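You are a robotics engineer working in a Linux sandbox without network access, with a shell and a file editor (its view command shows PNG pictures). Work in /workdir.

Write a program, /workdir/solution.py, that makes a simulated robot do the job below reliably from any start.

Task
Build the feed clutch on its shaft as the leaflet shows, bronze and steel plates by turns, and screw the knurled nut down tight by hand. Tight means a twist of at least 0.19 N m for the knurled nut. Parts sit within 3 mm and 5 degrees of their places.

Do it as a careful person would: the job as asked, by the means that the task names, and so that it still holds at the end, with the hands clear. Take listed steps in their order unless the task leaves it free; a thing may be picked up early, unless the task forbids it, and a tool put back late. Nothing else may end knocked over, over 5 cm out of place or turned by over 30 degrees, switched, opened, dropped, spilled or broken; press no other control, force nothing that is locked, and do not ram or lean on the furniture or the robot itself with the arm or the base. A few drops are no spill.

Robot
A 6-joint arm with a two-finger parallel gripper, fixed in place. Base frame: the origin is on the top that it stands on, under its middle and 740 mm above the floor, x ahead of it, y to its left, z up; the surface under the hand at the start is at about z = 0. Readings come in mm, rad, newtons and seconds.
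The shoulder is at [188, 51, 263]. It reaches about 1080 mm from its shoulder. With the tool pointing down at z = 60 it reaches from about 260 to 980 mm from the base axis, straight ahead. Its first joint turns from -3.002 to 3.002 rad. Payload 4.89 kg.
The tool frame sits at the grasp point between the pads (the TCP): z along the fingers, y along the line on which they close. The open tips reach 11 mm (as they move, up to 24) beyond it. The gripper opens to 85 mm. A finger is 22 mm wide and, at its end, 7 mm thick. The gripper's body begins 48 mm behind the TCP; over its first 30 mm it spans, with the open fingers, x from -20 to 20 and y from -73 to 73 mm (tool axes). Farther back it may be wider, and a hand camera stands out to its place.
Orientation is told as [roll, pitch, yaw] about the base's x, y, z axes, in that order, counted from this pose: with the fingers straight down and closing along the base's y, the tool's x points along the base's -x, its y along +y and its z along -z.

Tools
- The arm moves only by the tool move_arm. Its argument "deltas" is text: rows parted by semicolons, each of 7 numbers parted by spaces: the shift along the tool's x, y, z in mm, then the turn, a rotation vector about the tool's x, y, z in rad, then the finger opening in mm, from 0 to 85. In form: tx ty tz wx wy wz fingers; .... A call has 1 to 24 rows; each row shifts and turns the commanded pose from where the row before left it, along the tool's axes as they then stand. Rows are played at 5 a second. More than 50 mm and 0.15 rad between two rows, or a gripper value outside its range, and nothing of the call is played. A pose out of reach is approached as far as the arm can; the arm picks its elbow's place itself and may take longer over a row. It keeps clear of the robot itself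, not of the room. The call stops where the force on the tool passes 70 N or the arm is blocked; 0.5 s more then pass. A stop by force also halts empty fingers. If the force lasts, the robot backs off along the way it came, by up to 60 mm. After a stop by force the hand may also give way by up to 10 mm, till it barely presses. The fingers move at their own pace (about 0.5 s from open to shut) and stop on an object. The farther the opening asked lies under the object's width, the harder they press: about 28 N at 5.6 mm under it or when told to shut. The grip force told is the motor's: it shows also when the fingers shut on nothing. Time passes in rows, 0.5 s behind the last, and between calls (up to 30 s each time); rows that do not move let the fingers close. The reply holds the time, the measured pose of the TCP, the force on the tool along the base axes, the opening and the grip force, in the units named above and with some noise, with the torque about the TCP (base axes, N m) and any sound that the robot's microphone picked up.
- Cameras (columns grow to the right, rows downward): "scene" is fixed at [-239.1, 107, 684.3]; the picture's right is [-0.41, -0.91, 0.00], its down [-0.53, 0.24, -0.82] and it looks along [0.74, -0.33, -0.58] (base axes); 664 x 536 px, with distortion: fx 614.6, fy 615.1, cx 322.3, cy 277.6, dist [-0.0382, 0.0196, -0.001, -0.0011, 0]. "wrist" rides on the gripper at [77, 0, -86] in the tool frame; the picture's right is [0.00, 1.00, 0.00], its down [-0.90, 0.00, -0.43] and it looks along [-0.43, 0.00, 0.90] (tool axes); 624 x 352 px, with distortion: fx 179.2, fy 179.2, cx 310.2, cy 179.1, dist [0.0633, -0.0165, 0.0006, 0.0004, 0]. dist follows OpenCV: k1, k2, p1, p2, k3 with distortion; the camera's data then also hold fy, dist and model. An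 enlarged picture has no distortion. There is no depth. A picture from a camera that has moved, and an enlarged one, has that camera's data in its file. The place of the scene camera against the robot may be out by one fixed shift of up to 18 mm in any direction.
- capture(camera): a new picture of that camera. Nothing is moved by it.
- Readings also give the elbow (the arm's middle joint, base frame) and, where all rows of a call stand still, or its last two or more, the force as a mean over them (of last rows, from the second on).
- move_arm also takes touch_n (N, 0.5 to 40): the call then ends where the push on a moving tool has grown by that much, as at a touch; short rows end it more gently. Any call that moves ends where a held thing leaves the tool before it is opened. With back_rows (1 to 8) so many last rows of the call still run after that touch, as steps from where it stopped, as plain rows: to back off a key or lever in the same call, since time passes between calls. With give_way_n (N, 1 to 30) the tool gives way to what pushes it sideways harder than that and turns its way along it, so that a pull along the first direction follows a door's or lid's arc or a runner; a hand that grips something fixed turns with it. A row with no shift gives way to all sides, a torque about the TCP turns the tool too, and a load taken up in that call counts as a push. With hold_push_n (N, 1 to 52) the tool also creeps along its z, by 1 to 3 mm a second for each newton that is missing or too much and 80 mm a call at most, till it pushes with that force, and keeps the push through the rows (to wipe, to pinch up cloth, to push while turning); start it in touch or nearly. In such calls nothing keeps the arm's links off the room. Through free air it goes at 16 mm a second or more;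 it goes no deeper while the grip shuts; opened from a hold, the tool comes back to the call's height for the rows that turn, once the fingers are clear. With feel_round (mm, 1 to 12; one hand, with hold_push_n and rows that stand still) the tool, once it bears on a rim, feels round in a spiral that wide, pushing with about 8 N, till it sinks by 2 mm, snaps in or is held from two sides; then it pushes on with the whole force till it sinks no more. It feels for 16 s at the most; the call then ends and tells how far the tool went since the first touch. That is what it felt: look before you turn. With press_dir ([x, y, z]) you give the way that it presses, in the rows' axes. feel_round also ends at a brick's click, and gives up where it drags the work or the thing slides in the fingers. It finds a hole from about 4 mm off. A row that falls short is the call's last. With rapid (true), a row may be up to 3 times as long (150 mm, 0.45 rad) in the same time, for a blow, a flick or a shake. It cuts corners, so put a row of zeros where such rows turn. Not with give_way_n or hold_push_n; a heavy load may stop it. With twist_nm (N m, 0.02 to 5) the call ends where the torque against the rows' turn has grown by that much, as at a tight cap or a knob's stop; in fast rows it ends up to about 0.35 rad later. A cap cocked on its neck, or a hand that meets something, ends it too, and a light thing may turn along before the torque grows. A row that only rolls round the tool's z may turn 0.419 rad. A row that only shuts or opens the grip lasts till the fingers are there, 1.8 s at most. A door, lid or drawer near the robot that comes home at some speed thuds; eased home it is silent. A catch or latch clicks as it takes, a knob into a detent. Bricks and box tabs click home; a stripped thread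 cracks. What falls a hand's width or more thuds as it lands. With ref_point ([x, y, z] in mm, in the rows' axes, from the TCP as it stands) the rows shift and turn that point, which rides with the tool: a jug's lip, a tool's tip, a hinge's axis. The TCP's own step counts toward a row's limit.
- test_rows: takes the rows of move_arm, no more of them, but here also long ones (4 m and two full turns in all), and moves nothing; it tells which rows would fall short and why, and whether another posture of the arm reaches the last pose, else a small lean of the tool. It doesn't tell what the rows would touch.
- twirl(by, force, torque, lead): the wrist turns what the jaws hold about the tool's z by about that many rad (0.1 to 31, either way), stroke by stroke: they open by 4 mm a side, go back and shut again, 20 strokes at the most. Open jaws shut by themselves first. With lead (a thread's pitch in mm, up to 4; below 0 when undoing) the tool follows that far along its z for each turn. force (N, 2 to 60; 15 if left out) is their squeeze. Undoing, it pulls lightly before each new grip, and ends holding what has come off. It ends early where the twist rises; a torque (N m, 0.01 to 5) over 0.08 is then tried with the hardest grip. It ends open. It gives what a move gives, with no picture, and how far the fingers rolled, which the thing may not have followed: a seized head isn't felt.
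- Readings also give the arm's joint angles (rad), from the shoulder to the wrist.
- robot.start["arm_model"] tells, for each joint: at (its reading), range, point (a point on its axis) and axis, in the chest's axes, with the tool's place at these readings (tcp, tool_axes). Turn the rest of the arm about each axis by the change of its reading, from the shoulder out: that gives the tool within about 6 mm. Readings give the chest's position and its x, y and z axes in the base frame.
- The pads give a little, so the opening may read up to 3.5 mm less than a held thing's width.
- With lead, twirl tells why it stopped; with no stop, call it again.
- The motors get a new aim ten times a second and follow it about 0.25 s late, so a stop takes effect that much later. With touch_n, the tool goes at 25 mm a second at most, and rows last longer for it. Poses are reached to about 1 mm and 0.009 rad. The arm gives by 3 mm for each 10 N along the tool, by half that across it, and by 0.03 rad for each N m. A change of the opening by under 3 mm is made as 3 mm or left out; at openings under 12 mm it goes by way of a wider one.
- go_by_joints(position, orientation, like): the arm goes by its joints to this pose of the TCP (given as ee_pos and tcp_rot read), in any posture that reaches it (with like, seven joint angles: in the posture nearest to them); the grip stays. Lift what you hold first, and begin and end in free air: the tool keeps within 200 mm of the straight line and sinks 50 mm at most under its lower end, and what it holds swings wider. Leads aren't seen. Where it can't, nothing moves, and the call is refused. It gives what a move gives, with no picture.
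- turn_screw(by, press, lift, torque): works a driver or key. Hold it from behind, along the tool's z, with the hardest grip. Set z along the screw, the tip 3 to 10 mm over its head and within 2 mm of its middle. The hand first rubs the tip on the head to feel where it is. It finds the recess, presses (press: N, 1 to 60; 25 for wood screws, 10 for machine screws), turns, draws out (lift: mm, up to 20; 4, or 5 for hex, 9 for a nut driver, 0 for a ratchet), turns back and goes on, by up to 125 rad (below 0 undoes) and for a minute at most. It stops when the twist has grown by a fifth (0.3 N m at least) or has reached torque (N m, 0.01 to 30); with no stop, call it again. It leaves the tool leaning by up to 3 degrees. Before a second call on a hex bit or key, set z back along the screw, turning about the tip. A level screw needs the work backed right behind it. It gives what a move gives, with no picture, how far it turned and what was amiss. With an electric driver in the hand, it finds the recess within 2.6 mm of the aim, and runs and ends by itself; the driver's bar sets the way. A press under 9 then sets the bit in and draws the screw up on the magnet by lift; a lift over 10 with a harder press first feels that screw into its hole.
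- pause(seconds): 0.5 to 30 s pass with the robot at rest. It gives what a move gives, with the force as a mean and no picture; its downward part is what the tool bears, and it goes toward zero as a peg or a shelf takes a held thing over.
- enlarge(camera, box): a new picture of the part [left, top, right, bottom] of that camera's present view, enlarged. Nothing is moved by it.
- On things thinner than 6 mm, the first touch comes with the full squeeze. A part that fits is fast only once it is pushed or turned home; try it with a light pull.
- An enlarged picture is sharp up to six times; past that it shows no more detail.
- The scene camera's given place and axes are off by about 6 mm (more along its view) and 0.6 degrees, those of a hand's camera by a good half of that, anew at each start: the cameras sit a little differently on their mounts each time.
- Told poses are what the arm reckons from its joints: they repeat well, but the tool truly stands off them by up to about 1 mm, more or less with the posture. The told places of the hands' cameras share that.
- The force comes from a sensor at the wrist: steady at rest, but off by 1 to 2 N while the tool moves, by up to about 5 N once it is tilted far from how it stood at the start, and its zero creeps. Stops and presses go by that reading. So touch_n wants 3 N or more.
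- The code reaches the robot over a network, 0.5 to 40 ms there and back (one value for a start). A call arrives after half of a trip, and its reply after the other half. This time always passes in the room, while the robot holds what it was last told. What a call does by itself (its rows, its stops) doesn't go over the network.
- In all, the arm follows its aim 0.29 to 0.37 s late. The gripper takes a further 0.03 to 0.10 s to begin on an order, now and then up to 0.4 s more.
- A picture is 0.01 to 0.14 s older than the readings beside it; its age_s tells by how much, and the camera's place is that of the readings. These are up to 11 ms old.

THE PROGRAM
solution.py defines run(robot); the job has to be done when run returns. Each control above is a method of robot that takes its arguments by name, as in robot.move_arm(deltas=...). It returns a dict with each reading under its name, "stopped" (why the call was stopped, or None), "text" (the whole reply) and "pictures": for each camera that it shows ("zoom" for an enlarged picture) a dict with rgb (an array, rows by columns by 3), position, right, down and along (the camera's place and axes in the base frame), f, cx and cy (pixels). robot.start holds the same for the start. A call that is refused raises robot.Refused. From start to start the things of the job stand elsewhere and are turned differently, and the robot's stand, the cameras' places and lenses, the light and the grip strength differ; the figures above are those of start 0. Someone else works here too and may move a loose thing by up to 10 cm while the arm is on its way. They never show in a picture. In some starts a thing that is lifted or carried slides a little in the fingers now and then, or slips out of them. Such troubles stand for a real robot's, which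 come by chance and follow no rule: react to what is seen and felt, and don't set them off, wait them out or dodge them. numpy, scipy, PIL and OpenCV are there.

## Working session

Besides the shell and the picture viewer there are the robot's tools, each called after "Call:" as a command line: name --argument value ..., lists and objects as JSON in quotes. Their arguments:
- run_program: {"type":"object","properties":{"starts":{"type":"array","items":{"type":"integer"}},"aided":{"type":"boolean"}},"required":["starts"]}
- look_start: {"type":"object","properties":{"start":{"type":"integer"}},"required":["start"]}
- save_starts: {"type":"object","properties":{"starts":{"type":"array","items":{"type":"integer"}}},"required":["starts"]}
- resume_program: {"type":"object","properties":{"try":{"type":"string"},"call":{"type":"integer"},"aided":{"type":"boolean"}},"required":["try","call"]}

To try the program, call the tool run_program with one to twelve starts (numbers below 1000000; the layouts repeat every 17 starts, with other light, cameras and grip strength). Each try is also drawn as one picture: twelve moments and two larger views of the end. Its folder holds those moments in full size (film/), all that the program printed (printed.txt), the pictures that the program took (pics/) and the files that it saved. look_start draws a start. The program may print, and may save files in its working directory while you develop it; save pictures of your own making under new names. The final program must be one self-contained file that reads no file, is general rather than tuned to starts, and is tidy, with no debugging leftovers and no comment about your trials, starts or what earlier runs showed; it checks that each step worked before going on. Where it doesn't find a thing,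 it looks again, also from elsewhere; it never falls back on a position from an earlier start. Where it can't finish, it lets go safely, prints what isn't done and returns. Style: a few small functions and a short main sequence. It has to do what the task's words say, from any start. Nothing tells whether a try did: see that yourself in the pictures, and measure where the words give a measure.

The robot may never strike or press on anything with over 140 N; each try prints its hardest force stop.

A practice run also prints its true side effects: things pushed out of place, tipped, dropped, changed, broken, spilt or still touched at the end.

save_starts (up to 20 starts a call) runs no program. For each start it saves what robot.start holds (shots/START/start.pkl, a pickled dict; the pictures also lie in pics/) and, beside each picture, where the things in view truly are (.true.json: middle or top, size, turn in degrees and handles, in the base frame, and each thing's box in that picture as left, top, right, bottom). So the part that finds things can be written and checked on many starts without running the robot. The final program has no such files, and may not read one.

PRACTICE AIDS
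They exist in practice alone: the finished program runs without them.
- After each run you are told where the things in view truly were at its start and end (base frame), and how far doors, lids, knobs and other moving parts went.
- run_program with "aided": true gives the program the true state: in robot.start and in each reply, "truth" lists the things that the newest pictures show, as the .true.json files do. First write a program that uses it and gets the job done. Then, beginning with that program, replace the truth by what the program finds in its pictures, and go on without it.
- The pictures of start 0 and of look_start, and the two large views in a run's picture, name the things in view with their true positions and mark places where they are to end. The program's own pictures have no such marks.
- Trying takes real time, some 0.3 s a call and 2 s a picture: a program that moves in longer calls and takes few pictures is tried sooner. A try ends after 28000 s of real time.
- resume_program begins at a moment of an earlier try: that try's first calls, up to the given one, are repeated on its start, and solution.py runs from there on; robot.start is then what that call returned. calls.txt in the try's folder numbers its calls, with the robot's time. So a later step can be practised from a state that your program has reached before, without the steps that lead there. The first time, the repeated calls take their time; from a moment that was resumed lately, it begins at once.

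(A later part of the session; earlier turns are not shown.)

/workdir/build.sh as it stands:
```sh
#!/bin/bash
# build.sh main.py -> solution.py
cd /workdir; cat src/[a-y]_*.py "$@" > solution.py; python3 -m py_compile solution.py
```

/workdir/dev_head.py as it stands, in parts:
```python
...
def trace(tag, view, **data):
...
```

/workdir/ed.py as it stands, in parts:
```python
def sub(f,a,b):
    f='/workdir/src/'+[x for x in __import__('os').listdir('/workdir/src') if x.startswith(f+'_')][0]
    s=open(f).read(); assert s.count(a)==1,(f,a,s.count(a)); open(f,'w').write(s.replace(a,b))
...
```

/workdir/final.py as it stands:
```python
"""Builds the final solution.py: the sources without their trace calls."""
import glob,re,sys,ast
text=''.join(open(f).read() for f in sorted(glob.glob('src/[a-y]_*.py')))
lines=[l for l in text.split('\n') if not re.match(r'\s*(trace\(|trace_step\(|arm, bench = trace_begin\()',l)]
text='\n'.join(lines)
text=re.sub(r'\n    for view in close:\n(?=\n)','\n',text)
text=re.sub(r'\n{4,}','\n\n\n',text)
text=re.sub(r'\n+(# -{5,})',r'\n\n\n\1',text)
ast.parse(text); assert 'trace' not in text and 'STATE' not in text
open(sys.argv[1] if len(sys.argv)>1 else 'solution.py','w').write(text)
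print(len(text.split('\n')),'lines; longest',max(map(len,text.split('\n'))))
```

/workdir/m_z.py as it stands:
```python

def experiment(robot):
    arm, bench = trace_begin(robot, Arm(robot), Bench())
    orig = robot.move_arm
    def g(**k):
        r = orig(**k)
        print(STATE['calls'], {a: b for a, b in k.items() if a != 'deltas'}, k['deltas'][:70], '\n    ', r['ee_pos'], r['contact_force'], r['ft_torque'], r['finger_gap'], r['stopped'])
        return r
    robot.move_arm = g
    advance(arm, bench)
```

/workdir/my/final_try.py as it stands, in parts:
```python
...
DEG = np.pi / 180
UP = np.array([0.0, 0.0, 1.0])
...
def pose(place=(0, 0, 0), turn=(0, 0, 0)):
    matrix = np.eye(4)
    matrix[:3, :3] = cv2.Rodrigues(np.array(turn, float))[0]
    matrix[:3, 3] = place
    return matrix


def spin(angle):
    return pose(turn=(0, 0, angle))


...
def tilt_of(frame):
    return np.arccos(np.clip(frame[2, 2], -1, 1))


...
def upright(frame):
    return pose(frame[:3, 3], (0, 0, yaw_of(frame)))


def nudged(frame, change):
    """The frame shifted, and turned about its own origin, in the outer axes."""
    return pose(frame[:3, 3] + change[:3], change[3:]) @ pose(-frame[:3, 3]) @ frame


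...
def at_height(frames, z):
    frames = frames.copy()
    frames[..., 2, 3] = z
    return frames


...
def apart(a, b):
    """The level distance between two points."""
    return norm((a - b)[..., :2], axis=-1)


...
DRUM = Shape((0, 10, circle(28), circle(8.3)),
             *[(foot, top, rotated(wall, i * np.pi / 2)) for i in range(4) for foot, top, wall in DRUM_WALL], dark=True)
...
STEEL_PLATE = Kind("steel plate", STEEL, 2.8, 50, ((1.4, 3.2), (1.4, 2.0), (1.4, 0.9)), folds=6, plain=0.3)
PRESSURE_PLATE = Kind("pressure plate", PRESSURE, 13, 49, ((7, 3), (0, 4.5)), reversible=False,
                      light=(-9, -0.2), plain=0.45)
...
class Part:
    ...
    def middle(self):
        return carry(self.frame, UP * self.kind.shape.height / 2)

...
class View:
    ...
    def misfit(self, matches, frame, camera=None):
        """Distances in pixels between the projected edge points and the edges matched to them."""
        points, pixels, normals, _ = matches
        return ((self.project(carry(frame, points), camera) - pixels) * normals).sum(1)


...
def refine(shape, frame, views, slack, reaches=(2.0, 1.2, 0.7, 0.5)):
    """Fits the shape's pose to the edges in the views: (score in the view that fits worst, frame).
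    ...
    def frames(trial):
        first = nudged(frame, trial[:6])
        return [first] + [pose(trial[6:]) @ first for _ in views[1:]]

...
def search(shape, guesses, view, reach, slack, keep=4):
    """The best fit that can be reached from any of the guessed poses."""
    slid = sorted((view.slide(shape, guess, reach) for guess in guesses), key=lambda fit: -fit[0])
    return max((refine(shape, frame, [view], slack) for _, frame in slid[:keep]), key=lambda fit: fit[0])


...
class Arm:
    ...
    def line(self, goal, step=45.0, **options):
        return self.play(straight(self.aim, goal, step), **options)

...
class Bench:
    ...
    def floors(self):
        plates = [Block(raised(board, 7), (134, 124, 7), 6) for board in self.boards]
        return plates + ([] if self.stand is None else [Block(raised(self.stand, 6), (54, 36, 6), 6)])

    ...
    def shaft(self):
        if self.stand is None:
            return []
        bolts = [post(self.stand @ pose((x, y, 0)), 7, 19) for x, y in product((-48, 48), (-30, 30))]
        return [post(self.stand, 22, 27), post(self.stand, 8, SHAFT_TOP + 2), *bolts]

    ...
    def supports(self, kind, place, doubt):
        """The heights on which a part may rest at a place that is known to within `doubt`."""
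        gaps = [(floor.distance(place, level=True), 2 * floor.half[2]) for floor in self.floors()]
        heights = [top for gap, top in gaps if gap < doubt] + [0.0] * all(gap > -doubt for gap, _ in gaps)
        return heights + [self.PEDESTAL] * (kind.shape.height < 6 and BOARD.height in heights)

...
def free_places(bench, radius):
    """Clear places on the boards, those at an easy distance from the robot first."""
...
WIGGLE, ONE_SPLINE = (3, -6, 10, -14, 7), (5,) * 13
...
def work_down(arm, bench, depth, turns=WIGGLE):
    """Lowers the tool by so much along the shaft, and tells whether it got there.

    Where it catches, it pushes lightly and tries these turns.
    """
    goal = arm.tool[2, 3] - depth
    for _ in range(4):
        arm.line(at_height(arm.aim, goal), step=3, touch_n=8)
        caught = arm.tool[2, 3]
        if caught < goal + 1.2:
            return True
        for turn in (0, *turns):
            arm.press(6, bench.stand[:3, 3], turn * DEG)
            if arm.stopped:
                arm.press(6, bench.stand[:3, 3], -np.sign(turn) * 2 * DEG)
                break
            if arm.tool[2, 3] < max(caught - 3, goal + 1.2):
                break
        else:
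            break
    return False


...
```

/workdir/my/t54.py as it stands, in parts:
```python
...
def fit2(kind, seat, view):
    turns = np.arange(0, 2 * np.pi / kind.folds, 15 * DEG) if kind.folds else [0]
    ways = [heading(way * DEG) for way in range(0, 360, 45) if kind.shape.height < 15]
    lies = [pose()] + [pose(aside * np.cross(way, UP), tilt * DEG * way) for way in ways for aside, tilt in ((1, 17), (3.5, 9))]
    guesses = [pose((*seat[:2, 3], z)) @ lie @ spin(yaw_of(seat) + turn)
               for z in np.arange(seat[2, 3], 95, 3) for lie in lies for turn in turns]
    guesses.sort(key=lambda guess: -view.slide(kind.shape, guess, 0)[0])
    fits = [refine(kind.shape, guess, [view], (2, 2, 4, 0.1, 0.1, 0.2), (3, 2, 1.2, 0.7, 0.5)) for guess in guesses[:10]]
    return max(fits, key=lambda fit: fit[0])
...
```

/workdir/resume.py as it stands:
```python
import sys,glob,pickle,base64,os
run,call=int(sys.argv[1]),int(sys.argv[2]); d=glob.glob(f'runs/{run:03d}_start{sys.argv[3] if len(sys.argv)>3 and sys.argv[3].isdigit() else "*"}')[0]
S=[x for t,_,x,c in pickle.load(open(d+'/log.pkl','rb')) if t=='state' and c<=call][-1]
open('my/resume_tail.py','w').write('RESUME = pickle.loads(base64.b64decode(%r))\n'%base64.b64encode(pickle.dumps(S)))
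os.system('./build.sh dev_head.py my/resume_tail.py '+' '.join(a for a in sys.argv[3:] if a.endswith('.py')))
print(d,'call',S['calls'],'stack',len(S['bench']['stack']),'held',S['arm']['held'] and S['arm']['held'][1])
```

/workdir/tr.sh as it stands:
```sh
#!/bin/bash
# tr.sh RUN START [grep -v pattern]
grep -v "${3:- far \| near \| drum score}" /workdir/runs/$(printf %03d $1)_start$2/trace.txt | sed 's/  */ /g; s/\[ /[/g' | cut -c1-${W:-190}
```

```bash
cd /workdir && W=200 ./tr.sh 44 47 zzz | grep -B12 'did not close'; python3 resume.py 44 262 47 m_z.py
```

```text
236 near score=0.87 part=bronze plate [851.2 -322.8 24. ] yaw 5.8 tilt 0.0
239 gripped gap=60.70 off=[0. -0.14 0.25] lean=0.00
242 held score=0.90 part=bronze plate [520.3 -275.3 145.4] yaw 0.5 tilt 0.2 expected=[520. -275.4 145.5]
244 lowered short=-0.16 at=[0.24 -0.04 71.24]
248 seated score=0.73 part=bronze plate [520.3 -275.4 72.1] yaw 0.3 tilt 0.3 off=[0.19 0.17 1.15]
250 far score=0.80 part=steel plate [169.2 -208.4 24. ] yaw 19.1 tilt 0.0
252 near score=0.55 part=steel plate [169.5 -208.6 24. ] yaw 18.9 tilt 0.0
255 gripped gap=49.90 off=[-0.3 0.08 0.59] lean=16.00
258 put part=steel plate [652.9 -325.9 15.7] yaw 30.0 tilt 15.0 stop=stopped in row 16: the force on the tool
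262 far score=0.79 part=steel plate [648.1 -326.7 24. ] yaw 30.1 tilt 0.0
264 near score=0.77 part=steel plate [652.6 -325.8 14. ] yaw 30.1 tilt 0.0
269 gripped gap=0.00 off=[0.09 -0.3 2.1 ] lean=0.00
271 setback why=the fingers did not close on the steel plate
runs/044_start47 call 260 stack 10 held None
```

Call:
resume_program --try "044_start47" --call 260

```text
start 47: the program ran to its end; ended at 366 s after 11 calls; force stops 0; side effects: none; picture: runs/046_start47/film.png
truly, at the start (base frame, mm): thrust ring middle [848.0, -412.0, 26.0], turned 178.0 degrees; clutch drum middle [738.0, -127.0, 24.0], turned 154.0 degrees; splined hub middle [505.0, -365.0, 21.0], turned -134.0 degrees; lugged bronze plate middle [854.0, -232.0, 26.0], turned 162.0 degrees; splined steel plate middle [352.0, -227.0, 26.0], turned -169.0 degrees; lugged bronze plate middle [763.0, -229.0, 26.0], turned 170.0 degrees; splined steel plate middle [261.0, -217.0, 26.0], turned -135.0 degrees; lugged bronze plate middle [671.0, -225.0, 26.0], turned 178.0 degrees; splined steel plate middle [169.0, -208.0, 26.0], turned -101.0 degrees; lugged bronze plate middle [851.0, -322.0, 26.0], turned -174.0 degrees; splined steel plate middle [343.0, -316.0, 26.0], turned -67.0 degrees; lugged bronze plate middle [759.0, -319.0, 26.0], turned -166.0 degrees; pressure plate middle [251.0, -307.0, 21.0], turned 174.0 degrees; clutch spring middle [448.0, -271.0, 18.0], turned 48.0 degrees; spring collar middle [334.0, -406.0, 27.0], turned 174.0 degrees; knurled nut middle [262.0, -380.0, 21.0], turned -177.0 degrees
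truly, at the end (base frame, mm): clutch drum middle [520.0, -275.0, 62.0], turned 91.0 degrees; splined hub middle [520.0, -275.0, 69.0], turned 179.0 degrees; lugged bronze plate middle [854.0, -232.0, 26.0], turned 162.0 degrees; lugged bronze plate middle [520.0, -275.0, 66.0], turned -178.0 degrees; splined steel plate middle [520.0, -275.0, 70.0], turned -121.0 degrees; lugged bronze plate middle [520.0, -275.0, 54.0], turned 178.0 degrees; splined steel plate middle [689.0, -369.0, 16.0], turned -94.0 degrees; lugged bronze plate middle [520.0, -275.0, 73.0], turned -180.0 degrees; lugged bronze plate middle [520.0, -275.0, 60.0], turned -180.0 degrees; pressure plate middle [251.0, -307.0, 21.0], turned 174.0 degrees; clutch spring middle [448.0, -271.0, 18.0], turned 48.0 degrees; spring collar middle [334.0, -406.0, 27.0], turned 174.0 degrees; knurled nut middle [262.0, -380.0, 21.0], turned -177.0 degrees; parts board middle [759.0, -314.0, 14.0], turned 178.0 degrees; leaflet middle [520.0, -564.0, 133.0], turned 180.0 degrees; parts board middle [252.0, -302.0, 14.0], turned 174.0 degrees
261 {} -0.13369 -23.32950 -28.41239 -0.00034 -0.00613 -0.00032 85.00000; 0.50 
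     [618.1, -386.8, 165.8] [0.5, 0.1, 0.6] [-0.03, 0.1, -0.01] 85.2 None
263 {} 0.46621 22.27307 25.82062 0.00020 -0.00040 -0.00018 85.00000; 1.20467  
     [648.1, -326.9, 87.6] [0.3, 0.0, 1.2] [-0.01, 0.05, 0.01] 85.2 None
265 {} -3.47757 3.47477 22.54792 -0.00060 -0.00000 -0.00161 62.00000 
     [652.7, -325.5, 65.5] [0.2, 0.0, 0.4] [-0.01, 0.04, 0.01] 62.4 None
266 {'touch_n': 6} -0.04898 -0.05746 30.03003 -0.00000 0.00060 -0.00063 62.00000 
     [652.7, -325.6, 36.0] [0.5, 0.3, 0.7] [-0.05, 0.1, 0.01] 62.4 None
267 {'touch_n': 4} -0.00596 -0.00393 0.89750 -0.00000 0.00007 -0.00008 62.00000; -0.00603 
     [652.9, -325.7, 32.2] [0.9, 0.1, 1.3] [-0.04, 0.1, 0.01] 62.4 stopped in row 7: the force on the tool changed by as much as was asked; the commanded pose now lies on the row's line, as far along as the tool got
268 {} -0.00500 0.00000 -2.50000 -0.00000 0.00000 -0.00000 62.00000 
     [653.0, -326.0, 34.5] [0.3, -0.3, 0.3] [0.03, 0.08, -0.01] 62.4 None
269 {} 0.00000 0.00000 0.00000 -0.00000 0.00000 -0.00000 0.00000 
     [653.1, -326.0, 37.6] [-0.8, 0.8, 7.7] [0.06, 0.15, 0.01] 0.0 None
270 {} 0.00000 -0.00000 0.00000 -0.00000 0.00000 0.00000 62.00000 
     [653.0, -325.8, 37.4] [-0.3, -0.2, 0.4] [0.02, -0.03, 0.01] 61.9 None
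271 {} 0.14986 -0.04283 -44.31057 -0.00000 0.00098 -0.00210 62.00000 
     [653.0, -326.0, 78.8] [0.2, 0.3, -0.1] [-0.06, 0.05, -0.02] 61.9 None
Traceback (most recent call last):
  File "solution.py", line 1810, in run
    experiment(robot)
    ~~~~~~~~~~^^^^^^^
  File "solution.py", line 1825, in experiment
    advance(arm, bench)
    ~~~~~~~^^^^^^^^^^^^
  File "solution.py", line 1694, in advance
    pick_up(arm, bench, bench.next_part())
    ~~~~~~~^^^^^^^^^^^^^^^^^^^^^^^^^^^^^^^
  File "solution.py", line 1324, in pick_up
    take(arm, bench, part)
    ~~~~^^^^^^^^^^^^^^^^^^
  File "solution.py", line 1277, in take
    raise Setback(f"the fingers did not close on the {kind.name}")
<run_path>.Setback: the fingers did not close on the steel plate
```

```bash
cd /workdir && cat > solution.py <<'E'
import numpy as np, cv2
def run(robot):
    r = robot.enlarge(camera='wrist', box=[200,150,424,276])
    print(r['ee_pos'], r['tcp_rot'], r['finger_gap'])
    for t in r.get('truth', []):
        if 'steel' in str(t): print(t)
    for g in (56, 53, 50, 47, 44):
        r = robot.move_arm(deltas=f'0 0 0 0 0 0 {g}')
        print(g, r['ee_pos'], r['finger_gap'], r['finger_force'], r['contact_force'])
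        for t in r.get('truth', []):
            if 'steel' in str(t): print(t)
    robot.enlarge(camera='wrist', box=[200,150,424,276])
E
```

```text
(no output)
```

Call:
resume_program --try "044_start47" --call 268 --aided true

```text
start 47: the program crashed; ended at 362 s after 1 calls; force stops 0; side effects: none; picture: runs/047_start47/film.png
truly, at the start (base frame, mm): thrust ring middle [848.0, -412.0, 26.0], turned 178.0 degrees; clutch drum middle [738.0, -127.0, 24.0], turned 154.0 degrees; splined hub middle [505.0, -365.0, 21.0], turned -134.0 degrees; lugged bronze plate middle [854.0, -232.0, 26.0], turned 162.0 degrees; splined steel plate middle [352.0, -227.0, 26.0], turned -169.0 degrees; lugged bronze plate middle [763.0, -229.0, 26.0], turned 170.0 degrees; splined steel plate middle [261.0, -217.0, 26.0], turned -135.0 degrees; lugged bronze plate middle [671.0, -225.0, 26.0], turned 178.0 degrees; splined steel plate middle [169.0, -208.0, 26.0], turned -101.0 degrees; lugged bronze plate middle [851.0, -322.0, 26.0], turned -174.0 degrees; splined steel plate middle [343.0, -316.0, 26.0], turned -67.0 degrees; lugged bronze plate middle [759.0, -319.0, 26.0], turned -166.0 degrees; pressure plate middle [251.0, -307.0, 21.0], turned 174.0 degrees; clutch spring middle [448.0, -271.0, 18.0], turned 48.0 degrees; spring collar middle [334.0, -406.0, 27.0], turned 174.0 degrees; knurled nut middle [262.0, -380.0, 21.0], turned -177.0 degrees
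truly, at the end (base frame, mm): clutch drum middle [520.0, -275.0, 62.0], turned 91.0 degrees; splined hub middle [520.0, -275.0, 69.0], turned 179.0 degrees; lugged bronze plate middle [854.0, -232.0, 26.0], turned 162.0 degrees; splined steel plate middle [689.0, -369.0, 16.0], turned -94.0 degrees; lugged bronze plate middle [520.0, -275.0, 73.0], turned -180.0 degrees; lugged bronze plate middle [520.0, -275.0, 60.0], turned -180.0 degrees; pressure plate middle [251.0, -307.0, 21.0], turned 174.0 degrees; clutch spring middle [448.0, -271.0, 18.0], turned 48.0 degrees; spring collar middle [334.0, -406.0, 27.0], turned 174.0 degrees; knurled nut middle [262.0, -380.0, 21.0], turned -177.0 degrees; parts board middle [759.0, -314.0, 14.0], turned 178.0 degrees; leaflet middle [520.0, -564.0, 133.0], turned 180.0 degrees; parts board middle [252.0, -302.0, 14.0], turned 174.0 degrees
Traceback (most recent call last):
  File "solution.py", line 4, in run
    print(r['ee_pos'], r['tcp_rot'], r['finger_gap'])
          ~^^^^^^^^^^
KeyError: 'ee_pos'
```

```bash
cd /workdir && cat > solution.py <<'E'
def run(robot):
    robot.enlarge(camera='wrist', box=[200,150,424,276])
E
```

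```text
(no output)
```

Call:
resume_program --try "044_start47" --call 265

```text
start 47: the program ran to its end; ended at 358 s after 1 calls; force stops 0; side effects: none; picture: runs/048_start47/film.png
truly, at the start (base frame, mm): thrust ring middle [848.0, -412.0, 26.0], turned 178.0 degrees; clutch drum middle [738.0, -127.0, 24.0], turned 154.0 degrees; splined hub middle [505.0, -365.0, 21.0], turned -134.0 degrees; lugged bronze plate middle [854.0, -232.0, 26.0], turned 162.0 degrees; splined steel plate middle [352.0, -227.0, 26.0], turned -169.0 degrees; lugged bronze plate middle [763.0, -229.0, 26.0], turned 170.0 degrees; splined steel plate middle [261.0, -217.0, 26.0], turned -135.0 degrees; lugged bronze plate middle [671.0, -225.0, 26.0], turned 178.0 degrees; splined steel plate middle [169.0, -208.0, 26.0], turned -101.0 degrees; lugged bronze plate middle [851.0, -322.0, 26.0], turned -174.0 degrees; splined steel plate middle [343.0, -316.0, 26.0], turned -67.0 degrees; lugged bronze plate middle [759.0, -319.0, 26.0], turned -166.0 degrees; pressure plate middle [251.0, -307.0, 21.0], turned 174.0 degrees; clutch spring middle [448.0, -271.0, 18.0], turned 48.0 degrees; spring collar middle [334.0, -406.0, 27.0], turned 174.0 degrees; knurled nut middle [262.0, -380.0, 21.0], turned -177.0 degrees
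truly, at the end (base frame, mm): clutch drum middle [520.0, -275.0, 62.0], turned 91.0 degrees; splined hub middle [520.0, -275.0, 69.0], turned 179.0 degrees; lugged bronze plate middle [854.0, -232.0, 26.0], turned 162.0 degrees; splined steel plate middle [520.0, -275.0, 70.0], turned -121.0 degrees; lugged bronze plate middle [520.0, -275.0, 54.0], turned 178.0 degrees; splined steel plate middle [689.0, -369.0, 16.0], turned -94.0 degrees; lugged bronze plate middle [520.0, -275.0, 73.0], turned -180.0 degrees; lugged bronze plate middle [520.0, -275.0, 60.0], turned -180.0 degrees; pressure plate middle [251.0, -307.0, 21.0], turned 174.0 degrees; clutch spring middle [448.0, -271.0, 18.0], turned 48.0 degrees; spring collar middle [334.0, -406.0, 27.0], turned 174.0 degrees; knurled nut middle [262.0, -380.0, 21.0], turned -177.0 degrees; parts board middle [759.0, -314.0, 14.0], turned 178.0 degrees; leaflet middle [520.0, -564.0, 133.0], turned 180.0 degrees; parts board middle [252.0, -302.0, 14.0], turned 174.0 degrees
```

```bash
cd /workdir && cat ed.py && python3 - <<'E'
from ed import sub
sub('i','''        arm.line(at_height(arm.aim, goal), step=3, touch_n=8)
        caught = arm.tool[2, 3]
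''','''        free = arm.line(at_height(arm.aim, goal), step=3, touch_n=8)
        caught = arm.tool[2, 3]
''')
sub('i','''        if caught < goal + 1.2:
            return True
''','''        if free or caught < goal + 1.2:
            return True
''')
E
python3 final.py my/final_try.py; awk 'length>120{print FILENAME": "FNR": "$0}' my/final_try.py; grep -n "work_down" src/*
```

```text
def sub(f,a,b):
    f='/workdir/src/'+[x for x in __import__('os').listdir('/workdir/src') if x.startswith(f+'_')][0]
    s=open(f).read(); assert s.count(a)==1,(f,a,s.count(a)); open(f,'w').write(s.replace(a,b))
def between(f,a,b,new):
    f='/workdir/src/'+[x for x in __import__('os').listdir('/workdir/src') if x.startswith(f+'_')][0]
    s=open(f).read(); assert s.count(a)==1,(f,a,s.count(a)); i=s.index(a); j=s.index(b,i+1) if b else len(s); open(f,'w').write(s[:i]+new+s[j:])
1712 lines; longest 132
my/final_try.py: 903:         return min(parts, key=lambda part: apart(part.middle, self.stand[:3, 3]) + 900 * tilt_of(part.frame), default=None)
my/final_try.py: 963:             return pose(sight / sight[2] * (max(drops) if highest else drops[np.abs(drops - 2).argmin()])) @ upright(frame)
my/final_try.py: 1284:         if gaps.min() > min(gaps[0], 1) - 1 and floors.issuperset(bench.supports(part.kind, part.middle + track[-1], 15)):
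my/final_try.py: 1292:     tips = [pose((*part.middle[:2], top + 3 + 9 * abs(lean)), yaw * UP) @ pose(turn=(0, lean, 0)) for lean, yaw in zip(leans, yaws)]
my/final_try.py: 1347:     for tilt, place in product((0, 15, 30, 45, 60, 68, 90, 135, 180), free_places(bench, held.kind.shape.radius)[:60:3]):
my/final_try.py: 1518:     lies = [pose(), *(pose(aside * np.cross(way, UP), tilt * DEG * way) for way in ways for aside, tilt in ((1, 17), (3.5, 9)))]
my/final_try.py: 1528:         fits = [refine(kind.shape, guess, [view], (2, 2, 4, 0.1, 0.1, 0.2), (3, 2, 1.2, 0.7, 0.5)) for guess in guesses[:10]]
my/final_try.py: 1573:     fits = [refine(DRUM, drum.frame @ spin(turn * DEG), [view], (0.3, 0.3, 1, 0.001, 0.001, 0.1)) for turn in range(0, 90, 6)]
src/i_mounting.py:65:def work_down(arm, bench, depth, turns=WIGGLE):
src/i_mounting.py:109:    work_down(arm, bench, depth, ONE_SPLINE if kind is PRESSURE_PLATE else WIGGLE)
src/i_mounting.py:203:        work_down(arm, bench, arm.tool[2, 3] - low)
```

```bash
cd /workdir && python3 - <<'E'
import glob,re,collections
D=collections.defaultdict(list)
for f in sorted(glob.glob('runs/04[04]_*/trace.txt')+glob.glob('runs/03[4-9]_*/trace.txt')):
    kind=None;first=False
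    for l in open(f):
        m=re.search(r' held score=\S+ part=([a-z ]+) \[',l)
        if m: kind=m.group(1);first=True
        m=re.search(r'lowered short=(\S+)',l)
        if m and first: D[kind].append(float(m.group(1)));first=False
for k,v in D.items():
    v=sorted(v); print(k,len(v),'min',v[0],'>1:',[x for x in v if x>1.0])
E
```

```text
thrust ring 30 min -0.87 >1: [1.03, 1.39, 40.02]
clutch drum 29 min -1.04 >1: [1.09, 1.1, 1.25]
splined hub 29 min -1.22 >1: [1.15, 1.32, 27.74, 47.46, 49.33]
bronze plate 144 min -1.62 >1: [1.03, 1.03, 1.13, 1.15, 1.2, 1.27, 1.27, 1.28, 1.31, 1.31, 1.33, 1.36, 1.38, 1.49, 13.77]
steel plate 116 min -1.0 >1: [1.04, 1.05, 1.14, 1.17, 1.17, 1.22, 1.24, 1.29, 1.3, 1.34, 1.4, 1.44, 1.54, 1.55, 1.6, 1.61, 1.64, 1.65, 1.65, 1.66, 1.66, 1.71, 1.72, 1.77, 1.8, 1.89, 1.94, 1.94, 1.95, 2.15, 2.18, 2.19, 2.22, 2.27, 2.64, 2.7, 2.73, 2.91, 3.09, 4.18, 4.29, 4.57, 9.66]
pressure plate 28 min -0.95 >1: [4.77, 4.87, 6.53, 6.62, 6.66, 6.71, 6.88, 6.9, 6.94, 6.97, 7.09, 7.11, 7.16, 7.16, 7.31, 7.36, 7.37, 7.39, 7.4, 7.44, 7.47, 7.48, 7.54, 7.7, 7.76, 8.14]
clutch spring 27 min -0.82 >1: [1.03, 1.1, 1.13, 1.26, 1.43, 1.74, 2.44]
spring collar 28 min -0.49 >1: []
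```

```bash
cd /workdir && python3 - <<'E'
import glob,re,collections
for f in sorted(glob.glob('runs/04[04]_*/trace.txt')+glob.glob('runs/03[4-9]_*/trace.txt')):
    L=open(f).read().split('\n'); kind=None;first=False
    for i,l in enumerate(L):
        m=re.search(r' held score=\S+ part=([a-z ]+) \[',l)
        if m: kind=m.group(1);first=True
        m=re.search(r'lowered short=(\S+) at=\[(.*)\]',l)
        if m and first:
            first=False
            if 1.2<=float(m.group(1))<5 and kind!='pressure plate':
                nxt=[]
                for x in L[i+1:i+14]:
                    if 'pressed' in x or 'lowered' in x: nxt.append(x.split()[1][0]+re.search(r'short=(\S+)',x).group(1))
                    elif 'seated' in x: nxt.append('S'+x.split('off=')[1].split()[-1]); break
                    elif '!' in x: nxt.append('!')
                print(f[5:16],kind[:6],m.group(1),m.group(2).split()[-1],' '.join(nxt))
E
```

```text
034_start24 steel  3.09 89.99 p2.99 p-0.31 l-0.31 S0.87]
034_start26 bronze 1.20 73.5 S0.54]
034_start26 steel  2.64 88.54 p2.14 p0.64 l0.64 S1.17]
034_start28 steel  2.18 88.68 p0.68 l0.38 S31.41]
034_start28 steel  1.65 87.75 p0.15 l0.15 S1.48]
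034_start28 clutch 1.43 95.63 p-1.57 l-0.07 S-2.18]
034_start29 steel  1.89 88.9 p-0.31 l-0.21 S0.49]
034_start29 steel  2.15 88.96 p0.95 l0.85 S24.44]
034_start29 steel  1.71 89.3 p1.01 l0.11 S1.21]
034_start31 thrust 1.39 67.89 p-1.71 l-0.01 S-0.41]
034_start32 steel  1.22 89.32 p0.02 l0.02 S]
034_start38 steel  1.72 89.22 p0.92 l-0.98 S0.17]
034_start38 steel  1.29 87.19 p-0.31 l-0.31 S0.87]
034_start42 steel  1.34 88.14 p0.04 l0.04 S]
034_start44 steel  2.22 89.52 p1.72 p-0.18 l-0.18 S0.86]
034_start44 bronze 1.28 73.38 p-2.42 l-2.42 S0.86]
034_start44 steel  1.66 89.26 p1.36 p-0.34 l-0.34 S1.05]
040_start34 bronze 1.27 73.27 p-2.23 l-2.23 S0.29]
040_start34 bronze 1.49 73.79 p-2.71 l-2.71 S]
040_start34 steel  4.29 88.68 p4.19 p-0.51 l-0.51 S1.38]
040_start35 steel  1.65 89.65 p1.65 p1.25 p0.15 l0.05 S]
040_start36 steel  1.61 89.4 p1.61 p1.51 p1.51 p1.51 p1.31 p1.31 S24.95]
040_start36 steel  1.24 87.34 p-0.26 l-0.26 S0.73]
040_start37 steel  4.18 89.58 p4.08 p4.08 p3.98 p3.98 p4.08 p4.08 S12.45]
040_start37 clutch 1.74 95.94 p-1.46 l-0.46 S-1.33]
040_start39 steel  1.54 89.04 p0.14 l0.04 S31.18]
040_start43 steel  2.73 90.03 p2.73 p2.63 p2.43 p2.43 p1.53 p-1.47 l0.43 S1.26]
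040_start43 steel  1.66 88.76 p-0.44 l-0.44 S1.08]
040_start43 bronze 1.31 73.71 p-1.59 l-1.69 S0.67]
040_start45 steel  1.94 89.54 p1.44 p0.84 l0.44 S19.31]
040_start45 steel  4.57 89.47 p4.47 p4.57 p4.57 p4.57 p4.57 p4.57 S12.64]
040_start45 clutch 2.44 97.64 p2.44 p2.34 p2.24 ! p2.34 l2.04 p2.14 p2.04 p2.14 p2.24 p2.24 p2.24 S0.19]
044_start47 bronze 1.31 73.81 p-3.09 l-1.99 S]
044_start47 steel  1.95 89.55 p-0.35 l-0.25 S1.56]
044_start48 steel  2.19 89.19 p1.19 l0.69 S31.58]
044_start48 steel  1.30 88.9 p1.20 l0.90 S18.59]
044_start48 steel  1.80 86.2 p0.70 l0.50 S12.33]
044_start49 bronze 1.36 73.86 p-2.74 ! l-2.44 ! S0.65]
044_start49 steel  2.70 89.8 p2.70 p1.00 l0.60 S1.42]
044_start50 steel  1.55 88.85 p0.75 l-0.15 S26.32]
044_start51 clutch 1.25 44.25 p-2.15 l-1.85 S-0.68]
044_start51 steel  1.94 88.25 p1.94 p1.84 p1.84 p1.44 p1.24 p0.54 l0.54 S24.36]
044_start51 steel  2.27 88.87 p2.17 p2.17 p2.17 ! p-0.53 l-0.53 S1.33]
044_start51 steel  1.77 88.17 p1.77 p0.87 l0.27 S12.97]
044_start51 clutch 1.26 95.46 p-0.54 l-0.54 S1.38]
044_start52 bronze 1.33 73.33 p-3.37 l-1.67 S0.59]
044_start53 bronze 1.38 73.68 p-3.12 l-2.32 S0.69]
044_start53 steel  2.91 89.01 p-0.39 l-0.39 S0.75]
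044_start54 steel  1.60 88.21 p0.00 l0.00 S19.36]
044_start54 steel  1.64 88.04 p-0.46 l-0.56 S1.48]
044_start55 steel  1.40 89.2 p0.30 l0.20 S1.16]
044_start55 bronze 1.27 73.87 p-2.83 l-1.03 S1.08]
044_start56 spline 1.32 61.82 p-4.58 l-0.28 S0.45]
044_start56 steel  1.44 88.74 p1.14 l1.14 S25.95]
```

```bash
cd /workdir && python3 - <<'E'
from ed import sub
sub('i','''        free = arm.line(at_height(arm.aim, goal), step=3, touch_n=8)
''','''        arm.line(at_height(arm.aim, goal), step=3, touch_n=8)
''')
sub('i','''        if free or caught < goal + 1.2:
''','''        if caught < goal + slack:
''')
sub('i','''def work_down(arm, bench, depth, turns=WIGGLE):
    """Lowers the tool by so much along the shaft, and tells whether it got there.

    Where it catches, it pushes lightly and tries these turns.
    """''','''def work_down(arm, bench, depth, turns=WIGGLE, slack=1.2):
    """Lowers the tool by so much along the shaft. Where it catches, it pushes lightly and tries these turns."""''')
sub('i','''        if caught < goal + slack:
            return True
''','''        if caught < goal + slack:
            return
''')
sub('i','''            if arm.tool[2, 3] < max(caught - 3, goal + 1.2):
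                break
        else:
            break
    return False
''','''            if arm.tool[2, 3] < max(caught - 3, goal + slack):
                break
        else:
            return
''')
sub('i','''    work_down(arm, bench, depth, ONE_SPLINE if kind is PRESSURE_PLATE else WIGGLE)
''','''    work_down(arm, bench, depth, ONE_SPLINE if kind is PRESSURE_PLATE else WIGGLE, 1.2 if kind is STEEL_PLATE else 2)
''')
sub('f','''        return min(parts, key=lambda part: apart(part.middle, self.stand[:3, 3]) + 900 * tilt_of(part.frame), default=None)
''','''        centre = self.stand[:3, 3]
        return min(parts, key=lambda part: apart(part.middle, centre) + 900 * tilt_of(part.frame), default=None)
''')
sub('f','''            return pose(sight / sight[2] * (max(drops) if highest else drops[np.abs(drops - 2).argmin()])) @ upright(frame)
''','''            drop = max(drops) if highest else drops[np.abs(drops - 2).argmin()]
            return pose(sight / sight[2] * drop) @ upright(frame)
''')
sub('h','''        if gaps.min() > min(gaps[0], 1) - 1 and floors.issuperset(bench.supports(part.kind, part.middle + track[-1], 15)):
''','''        same_floor = floors.issuperset(bench.supports(part.kind, part.middle + track[-1], 15))
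        if same_floor and gaps.min() > min(gaps[0], 1) - 1:
''')
sub('h','''    tips = [pose((*part.middle[:2], top + 3 + 9 * abs(lean)), yaw * UP) @ pose(turn=(0, lean, 0)) for lean, yaw in zip(leans, yaws)]
''','''    tips = [pose((*part.middle[:2], top + 3 + 9 * abs(lean)), yaw * UP) @ pose(turn=(0, lean, 0))
            for lean, yaw in zip(leans, yaws)]
''')
sub('h','''    for tilt, place in product((0, 15, 30, 45, 60, 68, 90, 135, 180), free_places(bench, held.kind.shape.radius)[:60:3]):
''','''    places = free_places(bench, held.kind.shape.radius)[:60:3]
    for tilt, place in product((0, 15, 30, 45, 60, 68, 90, 135, 180), places):
''')
sub('i','''    lies = [pose(), *(pose(aside * np.cross(way, UP), tilt * DEG * way) for way in ways for aside, tilt in ((1, 17), (3.5, 9)))]
''','''    lies = [pose()] + [pose(aside * np.cross(way, UP), tilt * DEG * way)
                       for way in ways for aside, tilt in ((1, 17), (3.5, 9))]
''')
sub('i','''        fits = [refine(kind.shape, guess, [view], (2, 2, 4, 0.1, 0.1, 0.2), (3, 2, 1.2, 0.7, 0.5)) for guess in guesses[:10]]
''','''        fits = [refine(kind.shape, guess, [view], (2, 2, 4, 0.1, 0.1, 0.2), (3, 2, 1.2, 0.7, 0.5))
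                for guess in guesses[:10]]
''')
sub('i','''    fits = [refine(DRUM, drum.frame @ spin(turn * DEG), [view], (0.3, 0.3, 1, 0.001, 0.001, 0.1)) for turn in range(0, 90, 6)]
''','''    fits = [refine(DRUM, drum.frame @ spin(turn * DEG), [view], (0.3, 0.3, 1, 0.001, 0.001, 0.1))
            for turn in range(0, 90, 6)]
''')
E
python3 final.py && python3 - <<'E'
import ast
src=open('/workdir/solution.py').read(); t=ast.parse(src)
# unused locals and unused top-level names
for f in ast.walk(t):
    if isinstance(f,ast.FunctionDef):
        st={n.id for n in ast.walk(f) if isinstance(n,ast.Name) and isinstance(n.ctx,ast.Store)}|{a.arg for a in f.args.args}
        ld={n.id for n in ast.walk(f) if isinstance(n,ast.Name) and isinstance(n.ctx,ast.Load)}
        u=st-ld-{'_','self'}
        if u: print('unused in',f.name,u)
ld={n.id for n in ast.walk(t) if isinstance(n,ast.Name) and isinstance(n.ctx,ast.Load)}|{n.attr for n in ast.walk(t) if isinstance(n,ast.Attribute) and isinstance(n.ctx,ast.Load)}
for n in ast.walk(t):
    if isinstance(n,(ast.FunctionDef,ast.ClassDef)) and n.name not in ld: print('never used',n.name)
    if isinstance(n,ast.Attribute) and isinstance(n.ctx,ast.Store) and n.attr not in ld: print('attr never read',n.attr)
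for n in t.body:
    if isinstance(n,ast.Assign):
        for x in ast.walk(n):
            if isinstance(x,ast.Name) and isinstance(x.ctx,ast.Store) and x.id not in ld: print('const unused',x.id)
    if isinstance(n,(ast.Import,ast.ImportFrom)):
        for a in n.names:
            if (a.asname or a.name) not in ld: print('import unused',a.name)
E
sed -n '/^def study_stand/,/^def lookouts/p' solution.py; grep -n -i "trial\|start [0-9]\|earlier\|debug\|open(" solution.py
```

```text
1716 lines; longest 120
never used __init__
never used __init__
never used __init__
never used __init__
never used __init__
def study_stand(arm, bench):
    """Looks at the stand from all sides and two heights, and learns the bench and the camera from that."""
    stand = find_stand(arm, bench)
    place = stand[:3, 3] * (1, 1, 0)
    rolls = (np.array([-135, -45, 45, 135]) + (0, -20, 20)[bench.searches % 3]) * DEG
    close, wide = [], []
    for yaw, aside in zip(bearing_of(place) + rolls, (-80, -80, 80, 80)):
        visit(arm, bench, place + 340 * UP + aside * heading(bearing_of(place) + np.pi / 2), yaw)
        close.append(arm.close_up(place + 50 * UP, 100))
        wide += arm.panorama()
    arm.mount_error, bench.stand = calibrate(close, stand)
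    for view in wide:
        view.camera = view.told @ arm.mount_error
    bench.grey = np.percentile([bench_grey(shades(view.rgb[::4, ::4])) for view in wide], 35, axis=0)
    find_furniture(bench, wide)
    place = bench.stand[:3, 3]
    for yaw in bearing_of(place) + rolls[::-1]:
        visit(arm, bench, place + 170 * UP, yaw)
        close += [arm.close_up(place + 12 * UP, 75), arm.close_up(place + 110 * UP, 30)]
    arm.mount_error, bench.stand = calibrate(close, bench.stand)


def lookouts(bench):
407:    def frames(trial):
408:        first = nudged(frame, trial[:6])
409:        return [first] + [pose(trial[6:]) @ first for _ in views[1:]]
411:    def misses(trial):
412:        return np.concatenate([v.misfit(m, f) / s for v, m, f, s in zip(views, matches, frames(trial), scales)])
```

```bash
cd /workdir && python3 - <<'E'
from ed import sub
sub('c','''    def frames(trial):
        first = nudged(frame, trial[:6])
        return [first] + [pose(trial[6:]) @ first for _ in views[1:]]

    def misses(trial):
        return np.concatenate([v.misfit(m, f) / s for v, m, f, s in zip(views, matches, frames(trial), scales)])
''','''    def frames(values):
        first = nudged(frame, values[:6])
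        return [first] + [pose(values[6:]) @ first for _ in views[1:]]

    def misses(values):
        return np.concatenate([v.misfit(m, f) / s for v, m, f, s in zip(views, matches, frames(values), scales)])
''')
E
python3 final.py && python3 -m py_compile solution.py && cp solution.py my/final_v1.py && rm -rf src_bak_049 && cp -r src src_bak_049
```

```text
1716 lines; longest 120
```

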